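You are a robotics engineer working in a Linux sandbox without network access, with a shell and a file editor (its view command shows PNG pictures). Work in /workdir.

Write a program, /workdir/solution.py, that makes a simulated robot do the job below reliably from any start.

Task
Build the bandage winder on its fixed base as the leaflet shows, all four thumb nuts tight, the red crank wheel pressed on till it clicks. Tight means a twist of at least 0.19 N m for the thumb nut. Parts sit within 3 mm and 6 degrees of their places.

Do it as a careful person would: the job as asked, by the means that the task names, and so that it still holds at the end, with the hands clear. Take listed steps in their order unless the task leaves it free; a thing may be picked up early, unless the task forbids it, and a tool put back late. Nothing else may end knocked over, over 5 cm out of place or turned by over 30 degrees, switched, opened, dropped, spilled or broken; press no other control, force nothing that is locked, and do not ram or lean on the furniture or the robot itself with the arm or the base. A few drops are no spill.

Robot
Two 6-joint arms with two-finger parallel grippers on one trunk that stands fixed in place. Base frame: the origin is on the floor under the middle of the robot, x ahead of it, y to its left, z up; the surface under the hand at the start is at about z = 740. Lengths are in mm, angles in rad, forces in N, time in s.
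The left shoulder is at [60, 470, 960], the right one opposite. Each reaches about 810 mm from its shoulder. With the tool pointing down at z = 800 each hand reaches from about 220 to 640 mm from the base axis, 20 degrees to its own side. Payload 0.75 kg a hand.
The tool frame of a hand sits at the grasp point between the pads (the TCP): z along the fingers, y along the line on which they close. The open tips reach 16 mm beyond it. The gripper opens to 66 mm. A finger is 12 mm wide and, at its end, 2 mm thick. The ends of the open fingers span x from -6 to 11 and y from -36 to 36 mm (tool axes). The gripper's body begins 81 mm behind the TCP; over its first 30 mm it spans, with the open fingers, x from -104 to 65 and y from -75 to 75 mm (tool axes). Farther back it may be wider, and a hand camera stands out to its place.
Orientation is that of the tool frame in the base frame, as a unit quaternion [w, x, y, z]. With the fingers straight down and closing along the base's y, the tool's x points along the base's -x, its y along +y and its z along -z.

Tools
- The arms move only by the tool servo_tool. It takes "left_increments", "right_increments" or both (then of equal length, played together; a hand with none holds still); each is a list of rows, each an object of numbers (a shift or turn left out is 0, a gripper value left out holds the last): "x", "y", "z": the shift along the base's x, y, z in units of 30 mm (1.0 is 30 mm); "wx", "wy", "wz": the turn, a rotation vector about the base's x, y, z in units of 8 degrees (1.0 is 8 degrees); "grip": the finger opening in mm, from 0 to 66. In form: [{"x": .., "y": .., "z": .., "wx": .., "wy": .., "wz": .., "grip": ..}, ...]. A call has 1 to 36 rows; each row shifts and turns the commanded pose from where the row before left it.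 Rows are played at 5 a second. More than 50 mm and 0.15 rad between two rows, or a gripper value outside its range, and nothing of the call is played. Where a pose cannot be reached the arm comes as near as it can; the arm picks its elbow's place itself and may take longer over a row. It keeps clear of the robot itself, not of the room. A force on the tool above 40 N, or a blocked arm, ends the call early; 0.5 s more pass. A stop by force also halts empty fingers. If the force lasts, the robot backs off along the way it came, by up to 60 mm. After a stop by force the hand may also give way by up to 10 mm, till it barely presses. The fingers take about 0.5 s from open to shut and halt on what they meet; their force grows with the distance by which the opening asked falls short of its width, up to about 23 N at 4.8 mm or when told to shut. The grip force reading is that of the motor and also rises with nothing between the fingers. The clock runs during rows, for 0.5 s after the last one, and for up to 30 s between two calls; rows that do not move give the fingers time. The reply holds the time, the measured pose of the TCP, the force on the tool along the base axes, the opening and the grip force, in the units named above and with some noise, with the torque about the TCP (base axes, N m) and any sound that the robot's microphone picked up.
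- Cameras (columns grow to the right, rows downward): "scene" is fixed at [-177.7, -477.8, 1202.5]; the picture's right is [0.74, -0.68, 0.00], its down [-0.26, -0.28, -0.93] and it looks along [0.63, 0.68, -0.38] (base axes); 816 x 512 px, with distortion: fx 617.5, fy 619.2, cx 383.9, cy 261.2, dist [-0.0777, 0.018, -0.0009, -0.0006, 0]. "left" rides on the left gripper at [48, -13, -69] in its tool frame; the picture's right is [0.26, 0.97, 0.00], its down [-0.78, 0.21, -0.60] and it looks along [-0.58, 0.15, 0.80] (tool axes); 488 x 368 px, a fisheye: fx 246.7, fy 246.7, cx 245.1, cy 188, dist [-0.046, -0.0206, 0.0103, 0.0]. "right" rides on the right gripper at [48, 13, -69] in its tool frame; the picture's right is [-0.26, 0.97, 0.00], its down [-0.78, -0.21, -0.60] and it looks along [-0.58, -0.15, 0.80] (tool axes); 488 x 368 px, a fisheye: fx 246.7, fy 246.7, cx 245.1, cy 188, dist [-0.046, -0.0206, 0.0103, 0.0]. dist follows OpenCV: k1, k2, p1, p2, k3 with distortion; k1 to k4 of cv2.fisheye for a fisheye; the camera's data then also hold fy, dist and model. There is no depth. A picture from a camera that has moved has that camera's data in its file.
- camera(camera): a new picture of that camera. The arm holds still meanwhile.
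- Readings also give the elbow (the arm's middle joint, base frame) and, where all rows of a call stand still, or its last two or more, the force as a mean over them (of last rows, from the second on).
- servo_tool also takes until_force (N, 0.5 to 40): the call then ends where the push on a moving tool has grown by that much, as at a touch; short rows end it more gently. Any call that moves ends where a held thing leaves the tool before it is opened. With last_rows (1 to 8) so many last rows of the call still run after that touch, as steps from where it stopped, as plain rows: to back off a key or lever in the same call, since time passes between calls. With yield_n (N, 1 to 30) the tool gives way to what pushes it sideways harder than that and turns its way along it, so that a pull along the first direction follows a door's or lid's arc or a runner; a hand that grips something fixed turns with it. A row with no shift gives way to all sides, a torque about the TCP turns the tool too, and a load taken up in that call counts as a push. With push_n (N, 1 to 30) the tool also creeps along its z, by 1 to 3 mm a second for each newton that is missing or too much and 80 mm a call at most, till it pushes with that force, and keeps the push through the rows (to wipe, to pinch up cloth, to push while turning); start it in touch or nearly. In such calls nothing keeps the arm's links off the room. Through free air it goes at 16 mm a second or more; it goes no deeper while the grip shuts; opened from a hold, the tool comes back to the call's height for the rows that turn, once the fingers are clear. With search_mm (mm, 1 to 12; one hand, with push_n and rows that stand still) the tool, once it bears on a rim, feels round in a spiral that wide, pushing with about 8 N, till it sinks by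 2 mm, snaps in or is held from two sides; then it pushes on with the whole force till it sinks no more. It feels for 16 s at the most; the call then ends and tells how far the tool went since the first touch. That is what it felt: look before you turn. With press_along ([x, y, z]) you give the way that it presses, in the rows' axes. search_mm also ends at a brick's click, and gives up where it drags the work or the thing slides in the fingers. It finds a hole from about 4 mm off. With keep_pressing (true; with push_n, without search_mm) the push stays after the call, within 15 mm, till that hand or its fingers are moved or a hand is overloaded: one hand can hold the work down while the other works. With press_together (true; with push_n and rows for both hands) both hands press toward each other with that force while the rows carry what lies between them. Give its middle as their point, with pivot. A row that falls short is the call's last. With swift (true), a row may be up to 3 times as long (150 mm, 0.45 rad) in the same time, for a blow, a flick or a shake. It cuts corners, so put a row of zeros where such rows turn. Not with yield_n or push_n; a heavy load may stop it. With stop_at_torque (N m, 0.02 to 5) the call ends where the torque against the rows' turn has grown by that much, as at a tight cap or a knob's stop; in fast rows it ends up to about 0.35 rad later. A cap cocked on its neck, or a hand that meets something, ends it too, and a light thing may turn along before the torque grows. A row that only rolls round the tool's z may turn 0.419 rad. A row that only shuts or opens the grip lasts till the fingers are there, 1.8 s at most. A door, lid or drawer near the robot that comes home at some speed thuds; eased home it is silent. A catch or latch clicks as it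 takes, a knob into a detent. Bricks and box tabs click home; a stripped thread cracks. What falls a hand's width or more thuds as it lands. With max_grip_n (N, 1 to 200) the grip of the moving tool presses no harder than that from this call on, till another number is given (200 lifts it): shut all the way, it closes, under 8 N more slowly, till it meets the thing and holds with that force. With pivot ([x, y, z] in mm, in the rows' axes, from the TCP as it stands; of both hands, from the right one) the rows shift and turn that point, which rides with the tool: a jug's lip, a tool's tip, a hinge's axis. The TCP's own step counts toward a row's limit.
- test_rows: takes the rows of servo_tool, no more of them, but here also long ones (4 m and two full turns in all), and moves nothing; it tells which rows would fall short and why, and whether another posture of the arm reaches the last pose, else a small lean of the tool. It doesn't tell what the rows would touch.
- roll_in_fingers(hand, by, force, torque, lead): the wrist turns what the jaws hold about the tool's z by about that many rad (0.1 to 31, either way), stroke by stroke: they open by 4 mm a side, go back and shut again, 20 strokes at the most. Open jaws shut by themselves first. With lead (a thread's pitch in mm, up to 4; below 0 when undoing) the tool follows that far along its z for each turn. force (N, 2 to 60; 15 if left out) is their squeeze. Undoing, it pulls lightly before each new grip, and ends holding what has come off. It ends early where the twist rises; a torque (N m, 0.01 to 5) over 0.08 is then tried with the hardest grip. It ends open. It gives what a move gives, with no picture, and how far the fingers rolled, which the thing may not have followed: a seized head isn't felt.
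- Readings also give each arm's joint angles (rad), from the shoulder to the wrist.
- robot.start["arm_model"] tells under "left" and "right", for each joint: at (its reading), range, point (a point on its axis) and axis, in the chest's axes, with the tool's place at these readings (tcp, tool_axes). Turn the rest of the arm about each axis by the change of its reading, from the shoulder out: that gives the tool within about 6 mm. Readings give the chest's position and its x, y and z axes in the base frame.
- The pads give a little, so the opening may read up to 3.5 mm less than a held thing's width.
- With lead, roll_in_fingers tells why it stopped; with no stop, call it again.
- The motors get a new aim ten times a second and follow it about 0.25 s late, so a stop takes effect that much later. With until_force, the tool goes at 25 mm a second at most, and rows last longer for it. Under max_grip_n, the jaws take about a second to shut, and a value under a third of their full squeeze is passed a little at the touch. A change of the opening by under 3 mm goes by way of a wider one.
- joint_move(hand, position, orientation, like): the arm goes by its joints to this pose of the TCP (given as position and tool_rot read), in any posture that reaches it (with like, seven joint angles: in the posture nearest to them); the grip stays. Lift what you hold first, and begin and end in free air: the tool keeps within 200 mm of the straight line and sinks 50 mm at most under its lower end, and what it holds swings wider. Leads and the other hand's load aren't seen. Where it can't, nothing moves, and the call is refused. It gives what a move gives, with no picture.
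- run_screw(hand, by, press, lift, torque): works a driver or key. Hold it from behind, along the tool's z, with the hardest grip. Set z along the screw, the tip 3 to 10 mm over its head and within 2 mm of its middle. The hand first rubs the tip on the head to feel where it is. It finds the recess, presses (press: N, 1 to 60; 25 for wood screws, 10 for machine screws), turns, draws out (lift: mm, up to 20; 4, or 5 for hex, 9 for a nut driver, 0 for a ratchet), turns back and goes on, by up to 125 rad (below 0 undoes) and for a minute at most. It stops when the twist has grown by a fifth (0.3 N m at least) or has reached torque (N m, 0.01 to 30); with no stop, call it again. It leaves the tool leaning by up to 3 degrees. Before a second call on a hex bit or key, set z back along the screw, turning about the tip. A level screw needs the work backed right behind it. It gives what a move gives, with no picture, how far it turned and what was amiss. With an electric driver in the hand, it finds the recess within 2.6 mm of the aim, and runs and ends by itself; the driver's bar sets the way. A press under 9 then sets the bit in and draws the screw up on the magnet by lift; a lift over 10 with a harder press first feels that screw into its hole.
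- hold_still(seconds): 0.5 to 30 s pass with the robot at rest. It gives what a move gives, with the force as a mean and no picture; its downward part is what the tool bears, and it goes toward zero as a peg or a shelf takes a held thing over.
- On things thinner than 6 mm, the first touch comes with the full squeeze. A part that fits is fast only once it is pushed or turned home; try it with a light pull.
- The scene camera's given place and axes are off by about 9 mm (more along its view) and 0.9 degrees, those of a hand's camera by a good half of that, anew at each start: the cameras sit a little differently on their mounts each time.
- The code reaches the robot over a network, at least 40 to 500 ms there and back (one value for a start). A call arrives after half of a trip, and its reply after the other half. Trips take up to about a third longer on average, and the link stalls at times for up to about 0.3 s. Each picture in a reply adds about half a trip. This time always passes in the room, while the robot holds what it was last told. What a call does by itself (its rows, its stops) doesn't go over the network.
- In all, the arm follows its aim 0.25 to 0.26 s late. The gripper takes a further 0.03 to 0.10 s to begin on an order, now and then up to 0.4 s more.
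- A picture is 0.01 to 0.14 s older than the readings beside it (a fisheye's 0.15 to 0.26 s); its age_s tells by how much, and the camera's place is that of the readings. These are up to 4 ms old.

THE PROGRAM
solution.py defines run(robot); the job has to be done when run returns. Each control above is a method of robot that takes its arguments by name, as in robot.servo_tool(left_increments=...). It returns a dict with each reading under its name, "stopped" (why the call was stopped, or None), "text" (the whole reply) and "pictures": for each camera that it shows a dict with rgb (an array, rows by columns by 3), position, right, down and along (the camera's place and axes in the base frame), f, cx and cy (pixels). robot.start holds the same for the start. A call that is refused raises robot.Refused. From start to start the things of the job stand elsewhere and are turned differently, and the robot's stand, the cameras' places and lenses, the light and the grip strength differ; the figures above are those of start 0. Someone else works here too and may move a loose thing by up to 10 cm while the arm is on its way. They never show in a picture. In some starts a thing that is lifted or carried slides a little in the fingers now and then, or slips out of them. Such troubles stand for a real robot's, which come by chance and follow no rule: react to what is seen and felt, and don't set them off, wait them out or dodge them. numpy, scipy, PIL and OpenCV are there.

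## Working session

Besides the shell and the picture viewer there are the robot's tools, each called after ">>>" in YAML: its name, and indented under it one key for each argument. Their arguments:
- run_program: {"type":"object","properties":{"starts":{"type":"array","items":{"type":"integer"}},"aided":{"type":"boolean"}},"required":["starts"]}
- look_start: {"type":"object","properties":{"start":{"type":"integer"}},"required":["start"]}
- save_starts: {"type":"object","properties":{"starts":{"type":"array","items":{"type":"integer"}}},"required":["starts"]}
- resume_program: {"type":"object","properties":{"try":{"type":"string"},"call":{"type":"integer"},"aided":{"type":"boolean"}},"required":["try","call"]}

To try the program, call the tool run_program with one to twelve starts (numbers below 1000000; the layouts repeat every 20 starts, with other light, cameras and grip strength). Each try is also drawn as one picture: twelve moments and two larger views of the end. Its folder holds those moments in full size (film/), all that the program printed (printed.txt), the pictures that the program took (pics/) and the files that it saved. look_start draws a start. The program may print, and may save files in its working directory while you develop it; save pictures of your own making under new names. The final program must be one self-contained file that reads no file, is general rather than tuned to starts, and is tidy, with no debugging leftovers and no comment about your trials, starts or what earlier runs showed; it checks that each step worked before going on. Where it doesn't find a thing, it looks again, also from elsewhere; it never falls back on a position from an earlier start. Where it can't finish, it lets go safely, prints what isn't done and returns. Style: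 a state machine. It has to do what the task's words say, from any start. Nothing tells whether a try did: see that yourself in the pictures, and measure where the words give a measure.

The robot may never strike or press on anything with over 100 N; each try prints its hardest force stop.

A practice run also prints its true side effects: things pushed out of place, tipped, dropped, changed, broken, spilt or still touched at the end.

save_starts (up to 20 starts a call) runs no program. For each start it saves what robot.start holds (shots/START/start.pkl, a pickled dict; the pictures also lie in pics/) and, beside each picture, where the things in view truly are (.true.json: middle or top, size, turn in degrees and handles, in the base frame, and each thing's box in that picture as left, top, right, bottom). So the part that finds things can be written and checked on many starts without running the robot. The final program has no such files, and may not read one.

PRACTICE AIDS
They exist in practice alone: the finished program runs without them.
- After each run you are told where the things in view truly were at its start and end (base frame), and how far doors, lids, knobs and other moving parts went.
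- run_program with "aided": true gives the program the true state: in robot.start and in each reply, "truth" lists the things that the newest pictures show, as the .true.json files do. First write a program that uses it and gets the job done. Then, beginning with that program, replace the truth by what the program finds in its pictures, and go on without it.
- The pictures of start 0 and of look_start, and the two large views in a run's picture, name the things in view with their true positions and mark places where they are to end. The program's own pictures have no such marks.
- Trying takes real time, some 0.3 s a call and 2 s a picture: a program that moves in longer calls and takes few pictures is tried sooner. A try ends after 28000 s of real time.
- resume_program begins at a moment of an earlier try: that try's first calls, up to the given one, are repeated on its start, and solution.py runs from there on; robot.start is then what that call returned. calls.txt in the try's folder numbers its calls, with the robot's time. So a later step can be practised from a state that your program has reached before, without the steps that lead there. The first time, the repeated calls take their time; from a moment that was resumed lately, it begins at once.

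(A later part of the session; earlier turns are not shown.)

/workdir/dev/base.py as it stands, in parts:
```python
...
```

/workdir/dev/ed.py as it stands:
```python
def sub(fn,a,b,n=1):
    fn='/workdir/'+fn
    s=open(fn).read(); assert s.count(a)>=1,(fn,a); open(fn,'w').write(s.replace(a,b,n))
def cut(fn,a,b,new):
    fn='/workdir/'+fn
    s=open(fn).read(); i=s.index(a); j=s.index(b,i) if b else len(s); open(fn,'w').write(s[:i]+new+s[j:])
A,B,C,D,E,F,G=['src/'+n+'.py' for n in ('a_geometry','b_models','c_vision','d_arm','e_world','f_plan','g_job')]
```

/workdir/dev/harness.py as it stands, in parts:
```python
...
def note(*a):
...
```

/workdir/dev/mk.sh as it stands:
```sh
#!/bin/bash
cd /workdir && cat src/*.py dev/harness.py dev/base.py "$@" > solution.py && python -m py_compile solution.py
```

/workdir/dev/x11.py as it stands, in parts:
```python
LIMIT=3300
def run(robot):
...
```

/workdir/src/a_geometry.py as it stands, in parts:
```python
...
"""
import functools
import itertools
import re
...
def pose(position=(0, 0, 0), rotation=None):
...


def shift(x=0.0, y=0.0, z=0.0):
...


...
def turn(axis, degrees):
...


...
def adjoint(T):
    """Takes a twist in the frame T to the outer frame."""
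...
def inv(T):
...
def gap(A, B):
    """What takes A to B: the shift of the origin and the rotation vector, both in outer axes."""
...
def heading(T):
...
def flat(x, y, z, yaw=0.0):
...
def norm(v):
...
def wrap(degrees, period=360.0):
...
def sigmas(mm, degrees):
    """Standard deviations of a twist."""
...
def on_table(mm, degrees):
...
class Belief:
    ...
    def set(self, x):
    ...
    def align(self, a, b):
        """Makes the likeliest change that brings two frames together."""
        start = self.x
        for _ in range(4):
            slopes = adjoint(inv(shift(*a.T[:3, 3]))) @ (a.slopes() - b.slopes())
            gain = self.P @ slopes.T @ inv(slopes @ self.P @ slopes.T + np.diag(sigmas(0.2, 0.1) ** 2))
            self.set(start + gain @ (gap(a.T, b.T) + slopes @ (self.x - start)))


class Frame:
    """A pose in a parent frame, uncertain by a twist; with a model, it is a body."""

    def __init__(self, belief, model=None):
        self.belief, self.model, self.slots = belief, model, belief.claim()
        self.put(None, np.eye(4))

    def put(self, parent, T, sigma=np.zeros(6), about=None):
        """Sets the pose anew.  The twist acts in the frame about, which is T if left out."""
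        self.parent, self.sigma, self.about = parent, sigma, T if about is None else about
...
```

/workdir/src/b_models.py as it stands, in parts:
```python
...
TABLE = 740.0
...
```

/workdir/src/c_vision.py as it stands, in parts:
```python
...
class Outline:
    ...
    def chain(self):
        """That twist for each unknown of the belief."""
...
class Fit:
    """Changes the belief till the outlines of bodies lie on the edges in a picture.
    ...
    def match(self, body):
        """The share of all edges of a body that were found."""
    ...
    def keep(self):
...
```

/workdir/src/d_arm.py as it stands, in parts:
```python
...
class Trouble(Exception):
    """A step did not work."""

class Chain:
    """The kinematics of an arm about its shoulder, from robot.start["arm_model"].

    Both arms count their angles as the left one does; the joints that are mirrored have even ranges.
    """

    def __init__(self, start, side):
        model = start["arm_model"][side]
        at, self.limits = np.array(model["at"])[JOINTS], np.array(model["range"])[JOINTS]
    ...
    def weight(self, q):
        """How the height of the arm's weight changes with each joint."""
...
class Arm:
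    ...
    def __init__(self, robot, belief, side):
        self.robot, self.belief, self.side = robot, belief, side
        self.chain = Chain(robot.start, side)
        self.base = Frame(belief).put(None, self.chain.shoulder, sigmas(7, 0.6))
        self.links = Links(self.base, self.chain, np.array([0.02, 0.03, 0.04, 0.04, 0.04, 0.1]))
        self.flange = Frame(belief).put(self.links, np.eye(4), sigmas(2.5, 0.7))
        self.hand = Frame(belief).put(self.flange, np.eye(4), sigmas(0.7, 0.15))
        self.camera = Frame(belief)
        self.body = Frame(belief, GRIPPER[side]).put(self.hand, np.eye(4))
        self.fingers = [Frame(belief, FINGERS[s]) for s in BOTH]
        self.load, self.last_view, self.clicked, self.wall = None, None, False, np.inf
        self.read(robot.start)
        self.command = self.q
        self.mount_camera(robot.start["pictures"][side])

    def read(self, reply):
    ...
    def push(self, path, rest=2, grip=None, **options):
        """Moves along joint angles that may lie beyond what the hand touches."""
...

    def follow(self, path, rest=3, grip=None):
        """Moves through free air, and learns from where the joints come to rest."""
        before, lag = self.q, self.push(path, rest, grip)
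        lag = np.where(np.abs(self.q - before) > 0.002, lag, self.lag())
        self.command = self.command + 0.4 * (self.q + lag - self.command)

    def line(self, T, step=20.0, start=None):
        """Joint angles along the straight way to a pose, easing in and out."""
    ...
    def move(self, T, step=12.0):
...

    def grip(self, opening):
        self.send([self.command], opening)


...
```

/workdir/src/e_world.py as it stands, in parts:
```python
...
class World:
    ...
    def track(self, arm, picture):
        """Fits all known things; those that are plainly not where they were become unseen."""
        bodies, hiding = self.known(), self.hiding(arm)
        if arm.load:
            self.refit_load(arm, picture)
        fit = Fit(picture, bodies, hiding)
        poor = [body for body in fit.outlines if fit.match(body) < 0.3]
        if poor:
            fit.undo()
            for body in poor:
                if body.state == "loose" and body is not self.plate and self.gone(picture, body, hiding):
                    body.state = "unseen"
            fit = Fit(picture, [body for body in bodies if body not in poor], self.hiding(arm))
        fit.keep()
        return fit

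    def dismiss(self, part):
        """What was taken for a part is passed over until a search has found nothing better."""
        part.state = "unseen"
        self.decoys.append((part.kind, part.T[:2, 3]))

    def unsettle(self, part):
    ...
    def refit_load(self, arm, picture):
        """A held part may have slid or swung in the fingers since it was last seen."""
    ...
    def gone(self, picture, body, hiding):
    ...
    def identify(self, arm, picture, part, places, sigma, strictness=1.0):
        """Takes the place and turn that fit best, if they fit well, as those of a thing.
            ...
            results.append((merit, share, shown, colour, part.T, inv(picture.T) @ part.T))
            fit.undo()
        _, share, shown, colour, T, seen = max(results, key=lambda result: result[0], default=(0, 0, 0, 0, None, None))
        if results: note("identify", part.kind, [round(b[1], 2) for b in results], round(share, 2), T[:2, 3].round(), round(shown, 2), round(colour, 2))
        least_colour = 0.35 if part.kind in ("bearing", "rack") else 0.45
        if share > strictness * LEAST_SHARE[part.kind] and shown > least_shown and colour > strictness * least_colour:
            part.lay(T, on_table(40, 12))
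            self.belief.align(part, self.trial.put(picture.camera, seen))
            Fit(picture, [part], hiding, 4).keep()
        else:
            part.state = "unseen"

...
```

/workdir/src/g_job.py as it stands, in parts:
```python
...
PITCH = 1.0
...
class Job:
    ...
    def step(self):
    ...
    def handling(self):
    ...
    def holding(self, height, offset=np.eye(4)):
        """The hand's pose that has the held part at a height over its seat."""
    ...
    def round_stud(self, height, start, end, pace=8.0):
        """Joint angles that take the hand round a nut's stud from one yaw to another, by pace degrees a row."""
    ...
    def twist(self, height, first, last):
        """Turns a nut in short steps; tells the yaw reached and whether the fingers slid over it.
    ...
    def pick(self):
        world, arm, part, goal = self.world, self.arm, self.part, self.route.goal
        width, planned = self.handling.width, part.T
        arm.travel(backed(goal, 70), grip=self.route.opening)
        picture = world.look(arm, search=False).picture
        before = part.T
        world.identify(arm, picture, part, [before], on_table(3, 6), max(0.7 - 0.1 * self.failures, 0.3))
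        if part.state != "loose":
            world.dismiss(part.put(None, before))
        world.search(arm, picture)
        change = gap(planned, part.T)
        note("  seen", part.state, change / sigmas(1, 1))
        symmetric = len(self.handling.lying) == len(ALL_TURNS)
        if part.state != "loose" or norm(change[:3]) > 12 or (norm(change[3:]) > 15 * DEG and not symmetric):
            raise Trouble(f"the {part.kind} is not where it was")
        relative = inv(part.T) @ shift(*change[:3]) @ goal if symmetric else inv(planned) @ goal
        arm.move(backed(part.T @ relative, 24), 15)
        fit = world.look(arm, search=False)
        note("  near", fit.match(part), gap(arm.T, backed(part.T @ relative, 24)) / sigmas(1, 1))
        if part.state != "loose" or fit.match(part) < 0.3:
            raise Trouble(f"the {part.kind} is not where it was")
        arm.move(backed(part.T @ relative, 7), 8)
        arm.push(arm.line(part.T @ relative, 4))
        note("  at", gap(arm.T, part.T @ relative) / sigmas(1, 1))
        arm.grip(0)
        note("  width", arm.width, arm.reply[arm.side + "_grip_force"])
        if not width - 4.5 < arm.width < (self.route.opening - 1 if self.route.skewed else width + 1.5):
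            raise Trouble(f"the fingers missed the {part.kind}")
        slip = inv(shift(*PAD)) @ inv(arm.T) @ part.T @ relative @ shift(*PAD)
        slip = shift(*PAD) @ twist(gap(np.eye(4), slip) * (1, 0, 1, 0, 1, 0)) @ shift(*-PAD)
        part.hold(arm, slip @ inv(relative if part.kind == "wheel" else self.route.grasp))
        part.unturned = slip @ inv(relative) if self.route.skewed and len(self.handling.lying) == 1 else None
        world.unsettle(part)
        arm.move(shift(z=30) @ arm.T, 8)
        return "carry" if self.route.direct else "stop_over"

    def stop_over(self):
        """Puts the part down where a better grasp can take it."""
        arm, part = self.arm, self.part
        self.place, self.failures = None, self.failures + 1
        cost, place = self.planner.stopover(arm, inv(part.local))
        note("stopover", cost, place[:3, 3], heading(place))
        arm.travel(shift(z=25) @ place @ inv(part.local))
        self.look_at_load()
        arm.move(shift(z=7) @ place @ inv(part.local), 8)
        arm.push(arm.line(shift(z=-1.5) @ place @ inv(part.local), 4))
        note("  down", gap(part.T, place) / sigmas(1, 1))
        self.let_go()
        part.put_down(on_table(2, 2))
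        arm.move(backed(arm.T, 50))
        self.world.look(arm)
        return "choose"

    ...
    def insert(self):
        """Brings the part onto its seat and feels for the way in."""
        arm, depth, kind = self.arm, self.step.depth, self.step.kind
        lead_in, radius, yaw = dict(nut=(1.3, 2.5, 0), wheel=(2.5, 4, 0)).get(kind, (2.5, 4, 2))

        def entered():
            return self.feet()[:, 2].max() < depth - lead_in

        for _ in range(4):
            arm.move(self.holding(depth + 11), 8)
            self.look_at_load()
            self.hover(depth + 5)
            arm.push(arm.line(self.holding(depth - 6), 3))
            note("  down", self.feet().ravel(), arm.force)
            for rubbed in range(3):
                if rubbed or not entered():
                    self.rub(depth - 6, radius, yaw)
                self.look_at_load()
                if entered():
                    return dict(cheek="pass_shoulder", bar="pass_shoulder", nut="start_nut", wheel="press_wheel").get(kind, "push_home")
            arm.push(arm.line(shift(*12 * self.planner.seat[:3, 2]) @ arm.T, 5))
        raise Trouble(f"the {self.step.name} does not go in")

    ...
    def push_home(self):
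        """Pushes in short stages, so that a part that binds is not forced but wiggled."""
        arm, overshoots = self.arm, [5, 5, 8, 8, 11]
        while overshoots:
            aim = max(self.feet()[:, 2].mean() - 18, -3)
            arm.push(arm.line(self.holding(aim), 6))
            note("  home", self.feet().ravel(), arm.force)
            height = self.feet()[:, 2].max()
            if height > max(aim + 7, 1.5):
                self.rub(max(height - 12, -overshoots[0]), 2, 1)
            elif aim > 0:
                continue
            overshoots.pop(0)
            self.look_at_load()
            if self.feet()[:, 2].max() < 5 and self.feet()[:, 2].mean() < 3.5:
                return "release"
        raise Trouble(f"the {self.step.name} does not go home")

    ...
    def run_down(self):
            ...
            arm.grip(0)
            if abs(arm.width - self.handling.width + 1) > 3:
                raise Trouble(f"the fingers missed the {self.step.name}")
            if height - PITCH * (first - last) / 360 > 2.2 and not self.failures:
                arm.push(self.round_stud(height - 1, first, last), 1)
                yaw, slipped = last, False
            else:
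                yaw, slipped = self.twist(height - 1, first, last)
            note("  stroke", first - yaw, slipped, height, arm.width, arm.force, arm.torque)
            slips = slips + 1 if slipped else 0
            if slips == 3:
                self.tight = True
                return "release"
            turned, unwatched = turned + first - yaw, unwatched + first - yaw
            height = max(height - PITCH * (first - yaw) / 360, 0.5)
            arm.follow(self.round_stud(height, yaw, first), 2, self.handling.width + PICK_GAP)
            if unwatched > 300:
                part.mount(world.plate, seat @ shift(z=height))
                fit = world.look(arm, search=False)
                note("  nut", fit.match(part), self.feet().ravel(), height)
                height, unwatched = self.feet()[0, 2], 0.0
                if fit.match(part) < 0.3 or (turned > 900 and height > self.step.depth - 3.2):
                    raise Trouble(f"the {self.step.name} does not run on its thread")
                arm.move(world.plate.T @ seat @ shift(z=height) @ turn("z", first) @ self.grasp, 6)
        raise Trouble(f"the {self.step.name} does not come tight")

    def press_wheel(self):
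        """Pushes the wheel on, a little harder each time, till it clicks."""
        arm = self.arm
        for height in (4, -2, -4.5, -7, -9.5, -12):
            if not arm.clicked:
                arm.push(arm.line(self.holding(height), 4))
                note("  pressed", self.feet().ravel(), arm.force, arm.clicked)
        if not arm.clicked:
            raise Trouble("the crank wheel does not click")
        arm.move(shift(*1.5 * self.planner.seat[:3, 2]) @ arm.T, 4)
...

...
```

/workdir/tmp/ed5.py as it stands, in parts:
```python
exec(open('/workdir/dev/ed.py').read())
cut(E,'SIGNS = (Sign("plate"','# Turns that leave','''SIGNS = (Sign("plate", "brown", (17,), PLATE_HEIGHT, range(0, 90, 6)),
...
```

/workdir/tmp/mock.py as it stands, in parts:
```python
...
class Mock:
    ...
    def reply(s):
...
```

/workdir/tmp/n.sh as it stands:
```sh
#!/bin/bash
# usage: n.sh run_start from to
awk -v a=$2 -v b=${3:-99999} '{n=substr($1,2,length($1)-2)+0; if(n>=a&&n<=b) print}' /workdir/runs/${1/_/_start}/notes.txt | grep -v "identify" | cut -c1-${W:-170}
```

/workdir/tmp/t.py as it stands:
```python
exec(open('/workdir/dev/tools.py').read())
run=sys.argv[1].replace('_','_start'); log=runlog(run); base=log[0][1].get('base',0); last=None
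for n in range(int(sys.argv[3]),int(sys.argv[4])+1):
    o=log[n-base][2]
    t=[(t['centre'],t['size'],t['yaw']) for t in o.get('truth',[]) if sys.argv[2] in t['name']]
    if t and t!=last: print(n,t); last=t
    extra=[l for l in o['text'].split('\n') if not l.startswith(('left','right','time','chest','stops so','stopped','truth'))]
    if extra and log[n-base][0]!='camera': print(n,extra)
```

```bash
cd /workdir; W=150 tmp/n.sh 018_8 20 34; python tmp/l.py 018_8 26 32 | cut -c1-220; python tmp/t.py 018_8 cheek 24 33 | cut -c1-260; python tmp/l.py 018_9 196 199 | cut -c1-220; python tmp/l.py 018_11 302 306 | cut -c1-220; python tmp/t.py 018_11 "clamp bar" 300 310 | cut -c1-260
```

```text
[22] unseen [] [533.22  65.95]
[22] STATE choose left cheek 73 30
[22] route left cheek 2.98 right False False [492.29 -94.41 794.51] [ 0.17  0.04 -0.98]
[22] STATE pick left cheek 73 32
[24]   seen loose [ 0.09  0.17  0.    0.    0.   -0.03]
[26]   near 0.92 [-1.18  2.32  0.06  0.08 -0.18 -0.1 ]
[28]   at [-0.64 -2.81 -1.68 -0.27  0.23 -0.04]
[29]   width 15.6 31.3
[30] STATE stop_over left cheek 94 34
[30] stopover 0.49 [290.  -40.  739.9] -90.0
[31] TROUBLE the right arm was stopped: stopped in row 1 (right hand): the held thing left the tool; the commanded pose is now the measured one
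[31] STATE recover left cheek 96 35
[34] STATE choose left cheek 100 37
[34] route left cheek 3.11 right False False [ 578.62 -161.57  792.1 ] [ 0.33 -0.08 -0.94]
[34] STATE pick left cheek 100 38
26 camera right 0  
27 servo_tool right 6 [ -1.43   4.55 -16.83   0.02  -0.13   0.14] {} 88.6 [495.7, -90.1, 804.1] F [-0.7, -2.1, 2.5] T [-0.09, 0.18, 0.04] 30.2  
28 servo_tool right 5 [ 4.37  3.59 -2.95  0.55 -0.77 -0.05] {} 90.5 [497.4, -86.3, 798.0] F [-7.0, -6.4, 1.9] T [-0.07, 0.12, -0.07] 30.2  
29 servo_tool right 2 [0. 0. 0. 0. 0. 0.] {} 91.9 [498.4, -85.1, 798.2] F [0.6, -0.3, 3.1] T [-0.1, 0.18, -0.01] 15.6  
30 servo_tool right 8 [ 3.72  5.23 54.2   1.99 -1.73  0.32] {} 94.3 [498.8, -84.0, 825.1] F [0.6, -0.2, -4.3] T [0.09, -0.17, 0.03] 0.0  
31 servo_tool right 36 [-215.99   53.95  -33.55   -9.76   18.9  -102.  ] {} 96.1 [498.2, -83.9, 826.1] F [1.2, 1.4, 0.0] T [-0.15, 0.07, -0.01] 0.0 stopped in row 1 (right hand): the held thing left the tool; the command
32 servo_tool right 2 [0. 0. 0. 0. 0. 0.] {} 97.7 [498.7, -84.2, 826.2] F [-1.3, -1.3, 0.5] T [-0.05, 0.11, -0.03] 24.0  
24 [([509.0, -87.0, 768.0], [16.0, 166.0, 56.0], -76.0), ([604.0, -161.0, 768.0], [16.0, 166.0, 56.0], -104.0)]
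29 [([509.0, -84.0, 768.0], [16.0, 166.0, 56.0], -76.0), ([604.0, -161.0, 768.0], [16.0, 166.0, 56.0], -104.0)]
30 [([512.0, -112.0, 748.0], [16.0, 166.0, 56.0], 66.0), ([605.0, -165.0, 768.0], [16.0, 166.0, 56.0], -100.0)]
196 servo_tool right 5 [ -2.52  -3.51 -11.13  -0.53   0.39   0.05] {} 549.3 [357.8, 1.0, 766.9] F [2.4, 2.0, 2.5] T [-0.16, 0.09, 0.04] 37.1  
197 servo_tool right 2 [0. 0. 0. 0. 0. 0.] {} 550.7 [357.6, 0.9, 766.4] F [0.0, 0.7, 7.9] T [-0.1, 0.0, 0.0] 22.3  
198 servo_tool right 8 [ 4.83  7.55 55.63  2.54 -1.55 -0.18] {} 553.5 [358.4, 0.3, 793.9] F [-1.0, -0.3, 0.2] T [-0.03, 0.07, 0.0] 0.0 stopped in row 8 (right hand): the held thing left the tool; the commanded pose is no
199 servo_tool right 2 [0. 0. 0. 0. 0. 0.] {} 554.9 [357.8, 1.1, 794.0] F [1.7, 1.2, 0.5] T [-0.02, -0.05, 0.03] 30.9  
302 servo_tool left 5 [ 1.31 -1.26 -7.19 -0.11  0.05  0.39] {} 800.2 [349.3, -37.9, 760.1] F [-4.8, 6.9, 2.3] T [0.16, 0.09, 0.0] 30.1  
303 servo_tool left 2 [0. 0. 0. 0. 0. 0.] {} 801.4 [350.2, -39.2, 759.9] F [-3.5, 7.0, 1.8] T [-0.09, 0.05, 0.02] 15.0  
304 servo_tool left 8 [ 0.79 -3.55 52.1  -1.86 -0.66 -0.08] {} 803.6 [348.1, -36.8, 784.4] F [-1.0, 1.8, -4.9] T [-0.18, -0.1, -0.02] 15.0  
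305 servo_tool left 17 [131.82  99.53  65.87   2.73   1.29  29.45] {} 805.9 [352.4, -34.8, 895.0] F [2.5, -5.5, 2.6] T [0.17, 0.03, 0.01] 0.0 stopped in row 8 (left hand): the held thing left the tool; the commanded pose
306 servo_tool left 2 [0. 0. 0. 0. 0. 0.] {} 807.2 [351.0, -34.5, 892.8] F [2.5, -5.9, 1.1] T [0.18, 0.02, 0.01] 24.0  
300 [([491.0, 190.0, 820.0], [16.0, 166.0, 12.0], 90.0), ([356.0, -43.0, 746.0], [16.0, 166.0, 12.0], 60.0)]
303 [([491.0, 190.0, 820.0], [16.0, 166.0, 12.0], 90.0), ([357.0, -43.0, 746.0], [16.0, 166.0, 12.0], 60.0)]
304 [([491.0, 190.0, 820.0], [16.0, 166.0, 12.0], 90.0), ([355.0, -41.0, 770.0], [16.0, 166.0, 12.0], 60.0)]
305 [([491.0, 190.0, 820.0], [16.0, 166.0, 12.0], 90.0), ([353.0, -42.0, 746.0], [16.0, 166.0, 12.0], 59.0)]
```

```bash
cd /workdir; python - <<'E'
exec(open('/workdir/dev/ed.py').read())
sub(A,'''class Frame:
''','''    def tie(self, a, b, sigma):
        """Takes it as known that two frames coincide, but for a twist of about sigma in the axes of the first."""
        slopes = adjoint(inv(a.T)) @ (a.slopes() - b.slopes())
        gain = self.P @ slopes.T @ inv(slopes @ self.P @ slopes.T + np.diag(sigma ** 2))
        self.P = self.P - gain @ slopes @ self.P
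        self.set(self.x + gain @ gap(np.eye(4), inv(a.T) @ b.T))


class Frame:
''')
sub(A,'''(self.x - start)))


    def tie''','''(self.x - start)))

    def tie''')
sub(E,'''        if arm.load:
            self.refit_load(arm, picture)
''','''        if arm.load:
            self.refit_load(arm, picture)
        for spindle in filter(self.in_rack, bodies):
            T = inv(self.rack.T) @ spindle.T
            notch = flat(T[0, 3] - wrap(T[0, 3] - 20, 40), T[1, 3], T[2, 3], heading(T) - wrap(heading(T), 180))
            self.belief.tie(spindle, self.trial.put(self.rack, notch), sigmas((0.8, 99, 99), (99, 99, 0.5)))
''')
sub(E,'''                if body.state == "loose" and body is not self.plate and self.gone(picture, body, hiding):''','''                if body.state == "loose" and body is not self.plate and not self.in_rack(body) and self.gone(picture, body, hiding):''')
sub(E,'''    def dismiss(self, part):''','''    def in_rack(self, part):
        """Whether a part is the spindle in its notch.  It mirrors the table, so the rack is the better guide to it."""
        return part.kind == "spindle" and part.state == self.rack.state == "loose" and part.T[2, 3] > TABLE + 15

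    def dismiss(self, part):''')
sub(E,'''            Fit(picture, [part], hiding, 4).keep()
''','''            Fit(picture, [part], hiding, 4).keep()
            part.evidence *= strictness < 1
''')
sub(G,'''        world.identify(arm, picture, part, [before], on_table(3, 6), max(0.7 - 0.1 * self.failures, 0.3))
''','''        if not world.in_rack(part):
            world.identify(arm, picture, part, [before], on_table(3, 6), max(0.7 - 0.1 * self.failures, 0.3))
''')
sub(G,'''        if part.state != "loose" or fit.match(part) < 0.3:
''','''        if part.state != "loose" or (fit.match(part) < 0.3 and not world.in_rack(part)):
''')
sub(G,'''            raise Trouble(f"the fingers missed the {part.kind}")
''','''            part.state = "unseen"
            raise Trouble(f"the fingers missed the {part.kind}")
''')
sub(D,'''    def grip(self, opening):''','''    def settle(self, T):
        """Moves on while friction leaves the hand well off a pose."""
        for _ in range(3):
            if norm((T - self.T)[:3, 3]) > 2.8:
                self.move(T, 6)

    def grip(self, opening):''')
cut(G,'''            arm.grip(0)
            if abs(arm.width - self.handling.width + 1) > 3:''','''            note("  stroke"''','''            ready = world.plate.T @ seat @ shift(z=height + 0.5) @ turn("z", first) @ self.grasp
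            arm.settle(ready)
            arm.grip(0)
            if abs(arm.width - self.handling.width + 1) > 3:
                raise Trouble(f"the fingers missed the {self.step.name}")
            level = height + (arm.T - ready)[2, 3]
            if height - PITCH * (first - last) / 360 > 2.2 and not self.failures:
                arm.push(self.round_stud(level, first, last), 1)
                yaw, slipped = last, False
            else:
                yaw, slipped = self.twist(level, first, last)
''')
sub(G,'''note("  stroke", first - yaw, slipped, height,''','''note("  stroke", first - yaw, slipped, height, level - height,''')
sub(G,"arm.follow(self.round_stud(height, yaw, first), 2,","arm.follow(self.round_stud(height + 0.5, yaw, first), 2,")
sub(G,'''                arm.move(world.plate.T @ seat @ shift(z=height) @ turn("z", first) @ self.grasp, 6)
''','')
E
for i in 1 3 4 6 7 9 10 11; do awk '/STATE insert/{k=($0~/nut/)} k&&/  down|TROUBLE the (left|right) arm/{print substr($0,1,90)}' runs/018_start$i/notes.txt | head -6; done; python tmp/l.py 018_7 376 382 | cut -c1-200; python tmp/l.py 018_3 307 312 | cut -c1-200
```

```text
[336]   down [-0.21 -0.2   8.1 ] [-1.   2.3  2.6]
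[501]   down [-0.12  0.44  6.83] [ 0.8 -2.8  7. ]
[638]   down [-0.04 -0.9   9.17] [1.  2.2 2.6]
[796]   down [ 0.18 -1.27 -0.39 -0.35 -0.06 -0.29]
[311] TROUBLE the right arm was stopped: stopped in row 7 (right hand): the force on the t
[317]   down [-1.2  -1.5  -1.53 -0.33  0.29  0.01]
[336]   down [-0.1   0.86  6.31] [ 3.6  0.3 10.4]
[693]   down [-0.4   1.06  6.81] [ 8.6 -9.2 -0.1]
[717] TROUBLE the left arm was stopped: stopped in row 4 (left hand): the force on the too
[757] TROUBLE the left arm was stopped: stopped in row 4 (left hand): the force on the too
[321]   down [1.61 0.04 8.49] [2.1 0.6 4.1]
[502]   down [-0.79 -0.2  -0.7  -0.05  0.24 -0.14]
[522]   down [1.46 0.15 6.3 ] [ 3.5 -4.6 12.1]
[769]   down [-0.43 -0.79  6.49] [-1.1 -4.5  9.2]
[971] TROUBLE the left arm was stopped: stopped in row 16 (left hand): the force on the to
[351]   down [-0.1   0.06  6.19] [-1.  -1.6 10. ]
[514]   down [-0.02 -0.14  6.7 ] [-2.5  0.   6.5]
[656]   down [ 0.29 -1.06  8.65] [-0.3  2.2  5.4]
[807]   down [-1.65  0.   -0.5  -0.12  0.1   0.44]
[825]   down [ 0.25 -0.28  5.99] [ 1.  -0.2 15.3]
[1043]   down [-0.64 -0.1   1.64  0.11  0.1  -0.1 ]
[381] TROUBLE the left arm was stopped: stopped in row 7 (left hand): the force on the too
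[732]   down [0.42 0.09 6.14] [ 2.9 -2.1  7.5]
[907] TROUBLE the left arm was stopped: stopped in row 4 (left hand): the force on the too
[1021]   down [ 1.5  -1.32  8.45] [ 6.3  2.8 11.1]
[333]   down [-3.24  2.24 10.52] [ 3.  -3.7  6.3]
[344]   down [-0.86  0.22  7.16] [-3.9  4.8  4.6]
[593]   down [0.43 0.06 6.75] [ 6.3 -6.  11.1]
[742]   down [-0.38  0.22  6.79] [ 4.   2.1 12.6]
[304]   down [0.21 0.3  7.  ] [-0.6 -1.   4.9]
[533]   down [0.42 0.52 0.5  0.03 0.28 0.21]
[551]   down [-1.24 -0.09  6.64] [-0.1  0.3  9.7]
[768]   down [0.84 0.03 6.32] [ 0.3 -0.8 10.7]
[944] TROUBLE the left arm was stopped: stopped in row 15 (left hand): the force on the to
[948] TROUBLE the left arm was stopped: stopped in row 8 (left hand): the arm was blocked 
[347]   down [ 0.12 -0.29  6.57] [-2.9  3.2  6. ]
[524]   down [ 0.16 -0.56  6.51] [ 3.7 -6.5 11.9]
[660]   down [-0.15 -0.26  7.62] [-4.1 -5.1  1. ]
[912]   down [-1.43 -0.24 -0.57  0.06  0.1   0.04]
376 camera left 0  
377 servo_tool left 4 [-0.99 -6.41 12.8  -2.13 -1.74 -0.33] {} 1118.2 [545.4, 33.8, 871.9] F [-2.0, 1.0, -3.7] T [-0.05, -0.01, -0.03] 23.6  
378 camera left 0  
379 servo_tool left 4 [  1.43   5.34 -32.82   1.67   1.51   0.64] {} 1122.1 [545.7, 35.5, 864.4] F [1.5, -2.3, 2.1] T [0.1, 0.16, 0.08] 23.6  
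380 servo_tool left 3 [ 0.43 -2.55  3.13 -0.37  0.12 -0.25] {} 1123.4 [546.6, 34.2, 865.5] F [-9.3, 11.1, -0.4] T [-0.08, -0.1, -0.03] 23.6  
381 servo_tool left 9 [ -1.75   0.8  -17.7    0.41   0.67  -0.09] {} 1125.5 [546.5, 34.6, 855.2] F [8.2, -9.6, 5.4] T [0.2, 0.27, 0.13] 23.8 stopped in row 7 (left hand): the force on the tool passed 
382 servo_tool left 2 [0. 0. 0. 0. 0. 0.] {} 1126.9 [546.4, 34.6, 854.3] F [7.2, -7.2, 0.3] T [0.12, 0.09, 0.09] 32.7  
307 camera right 0  
308 servo_tool right 4 [ 2.8  -4.34 -8.99 -0.06  0.18 -0.39] {} 937.4 [509.7, -3.0, 857.9] F [2.2, 1.1, 2.3] T [-0.14, 0.06, 0.08] 22.6  
309 servo_tool right 3 [-1.13  4.84 22.79  1.48 -1.6   0.32] {} 938.7 [506.8, -4.3, 851.3] F [6.3, 4.9, -2.3] T [-0.01, -0.06, 0.0] 22.3  
310 servo_tool right 3 [  0.6   -0.64 -17.17  -1.45   1.11  -0.09] {} 940.1 [509.9, -3.3, 857.2] F [-12.9, -10.8, -0.8] T [0.1, -0.08, -0.03] 22.3  
311 servo_tool right 9 [ -2.42  -0.46 -16.42  -0.03   0.45   0.13] {} 942.1 [509.1, -2.7, 849.0] F [-1.7, -0.6, -0.3] T [0.04, 0.04, -0.01] 22.8 stopped in row 7 (right hand): the force on the tool pa
312 servo_tool right 7 [-0.46  1.76 30.89  0.6  -1.05  0.07] {} 944.3 [508.3, -4.1, 856.8] F [-1.3, -2.2, -4.2] T [0.13, -0.1, -0.03] 22.8  
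```

```bash
cd /workdir; python - <<'E'
exec(open('/workdir/dev/ed.py').read())
sub(A,"import functools\n","import contextlib\nimport functools\n")
sub(D,'''class Chain:''','''class Bump(Trouble):
    """The arm was stopped by a force."""


class Chain:''')
sub(D,'''                self.command = self.q
                raise Trouble(f"the {self.side} arm was stopped: {self.reply['stopped']}")
''','''                self.command = self.q - self.SAG * self.chain.weight(self.q)
                raise (Bump if "force" in self.reply["stopped"] else Trouble)(f"the {self.side} arm {self.reply['stopped']}")
''')
sub(D,'''    def follow(self, path''','''    def press(self, T, step):
        """Moves toward a pose that lies beyond a touch.  A stop by force is no trouble then."""
        with contextlib.suppress(Bump):
            self.push(self.line(T, step))

    def follow(self, path''')
sub(G,"arm.push(arm.line(self.holding(depth - 6), 3))","arm.press(self.holding(depth - 6), 3)")
sub(G,"arm.push(arm.line(shift(z=-1.5) @ place @ inv(part.local), 4))","arm.press(shift(z=-1.5) @ place @ inv(part.local), 4)")
sub(G,"arm.push(arm.line(self.holding(aim), 6))","arm.press(self.holding(aim), 6)")
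sub(G,"arm.push(arm.line(self.holding(height), 4))","arm.press(self.holding(height), 4)")
E
cat tmp/mock.py | head -60; time X=x11 OMP_NUM_THREADS=1 python tmp/mock.py 1 2>&1 | tail -8
```

```text
exec(open('/workdir/dev/tools.py').read())
exec(open('/workdir/dev/base.py').read())
if os.environ.get('X'): exec(open('/workdir/dev/'+os.environ['X']+'.py').read())
dump_state=lambda *a: None; VERBOSE=len(sys.argv)>2
class Mock:
    def __init__(s,i):
        s.start=start_of(i); s.t=0; s.calls=0; s.w=dict(left=66,right=66); s.ch={k:Chain(s.start,k) for k in s.w}; s.C={}
        for k in s.w:
            w,x,y,z=s.start[k+'_tool_rot']; q=s.ch[k].inverse(inv(s.ch[k].shoulder)@pose(s.start[k+'_position'],Rotation.from_quat([x,y,z,w]).as_matrix()))
            s.C[k]=s.ch[k].forward(q+Arm.SAG*s.ch[k].weight(q))
        s.q={k:s.ch[k].inverse(s.C[k]) for k in s.w}
    def reply(s):
        o=dict(time=s.t,stopped=None,text='')
        for k in s.w:
            T=s.ch[k].shoulder@s.ch[k].forward(s.q[k]); x,y,z,w=Rotation.from_matrix(T[:3,:3]).as_quat()
            o.update({k+'_position':T[:3,3],k+'_tool_rot':[w,x,y,z],k+'_gripper_width':s.w[k],k+'_wrist_force':[0,0,0],k+'_ft_torque':[0,0,0],k+'_grip_force':20})
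        return o
    def servo_tool(s,**k):
        side='left' if 'left_increments' in k else 'right'; s.calls+=1; s.t+=.8; ch=s.ch[side]
        for r in k[side+'_increments']:
            s.C[side]=moved(s.C[side],np.array([r.get(a,0) for a in ('x','y','z','wx','wy','wz')])*sigmas(30,8)); s.t+=.2
            c=ch.inverse(s.C[side]); c=c-Arm.SAG*ch.weight(c); s.q[side]=np.clip(s.q[side],c-Arm.BAND,c+Arm.BAND)
            if 'grip' in r: s.w[side]=r['grip'] or job.handling.width-.5
        return s.reply()
i=int(sys.argv[1]); r=Mock(i); job=Job(r); w=job.world; tw=true_world(i)
for p,t in zip(w.parts,tw.parts):
    if t.state=='loose': p.lay(t.T,np.zeros(6))
looks=[0]
def look(self,arm,search=True): looks[0]+=1; return SimpleNamespace(share=lambda *a:1.0,match=lambda *a:1.0,picture=SimpleNamespace(T=arm.camera.T),outlines={})
World.look=look; World.identify=lambda *a:None; World.search=lambda *a:None; World.map_strangers=lambda *a:None
until=['finish']
print(drive(job,'survey',until),len(job.todo),'time',r.t,'calls',r.calls,'looks',looks)
if job.todo:
  for p in w.of(job.step.kind,'loose'): p.state='unseen'
  try: job.search()
  except Trouble as e: print(e)
  print(job.recover())
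None 5 time 5722.599999998755 calls 3197 looks [164]
no nut was found
check
real	2m22.879s
user	2m13.454s
sys	0m4.873s
```

```bash
cd /workdir; sed -i 's/LIMIT=3300/LIMIT=3800/' dev/x11.py; dev/mk.sh dev/x11.py; cp -r src bak/src_019
```

```text
(no output)
```

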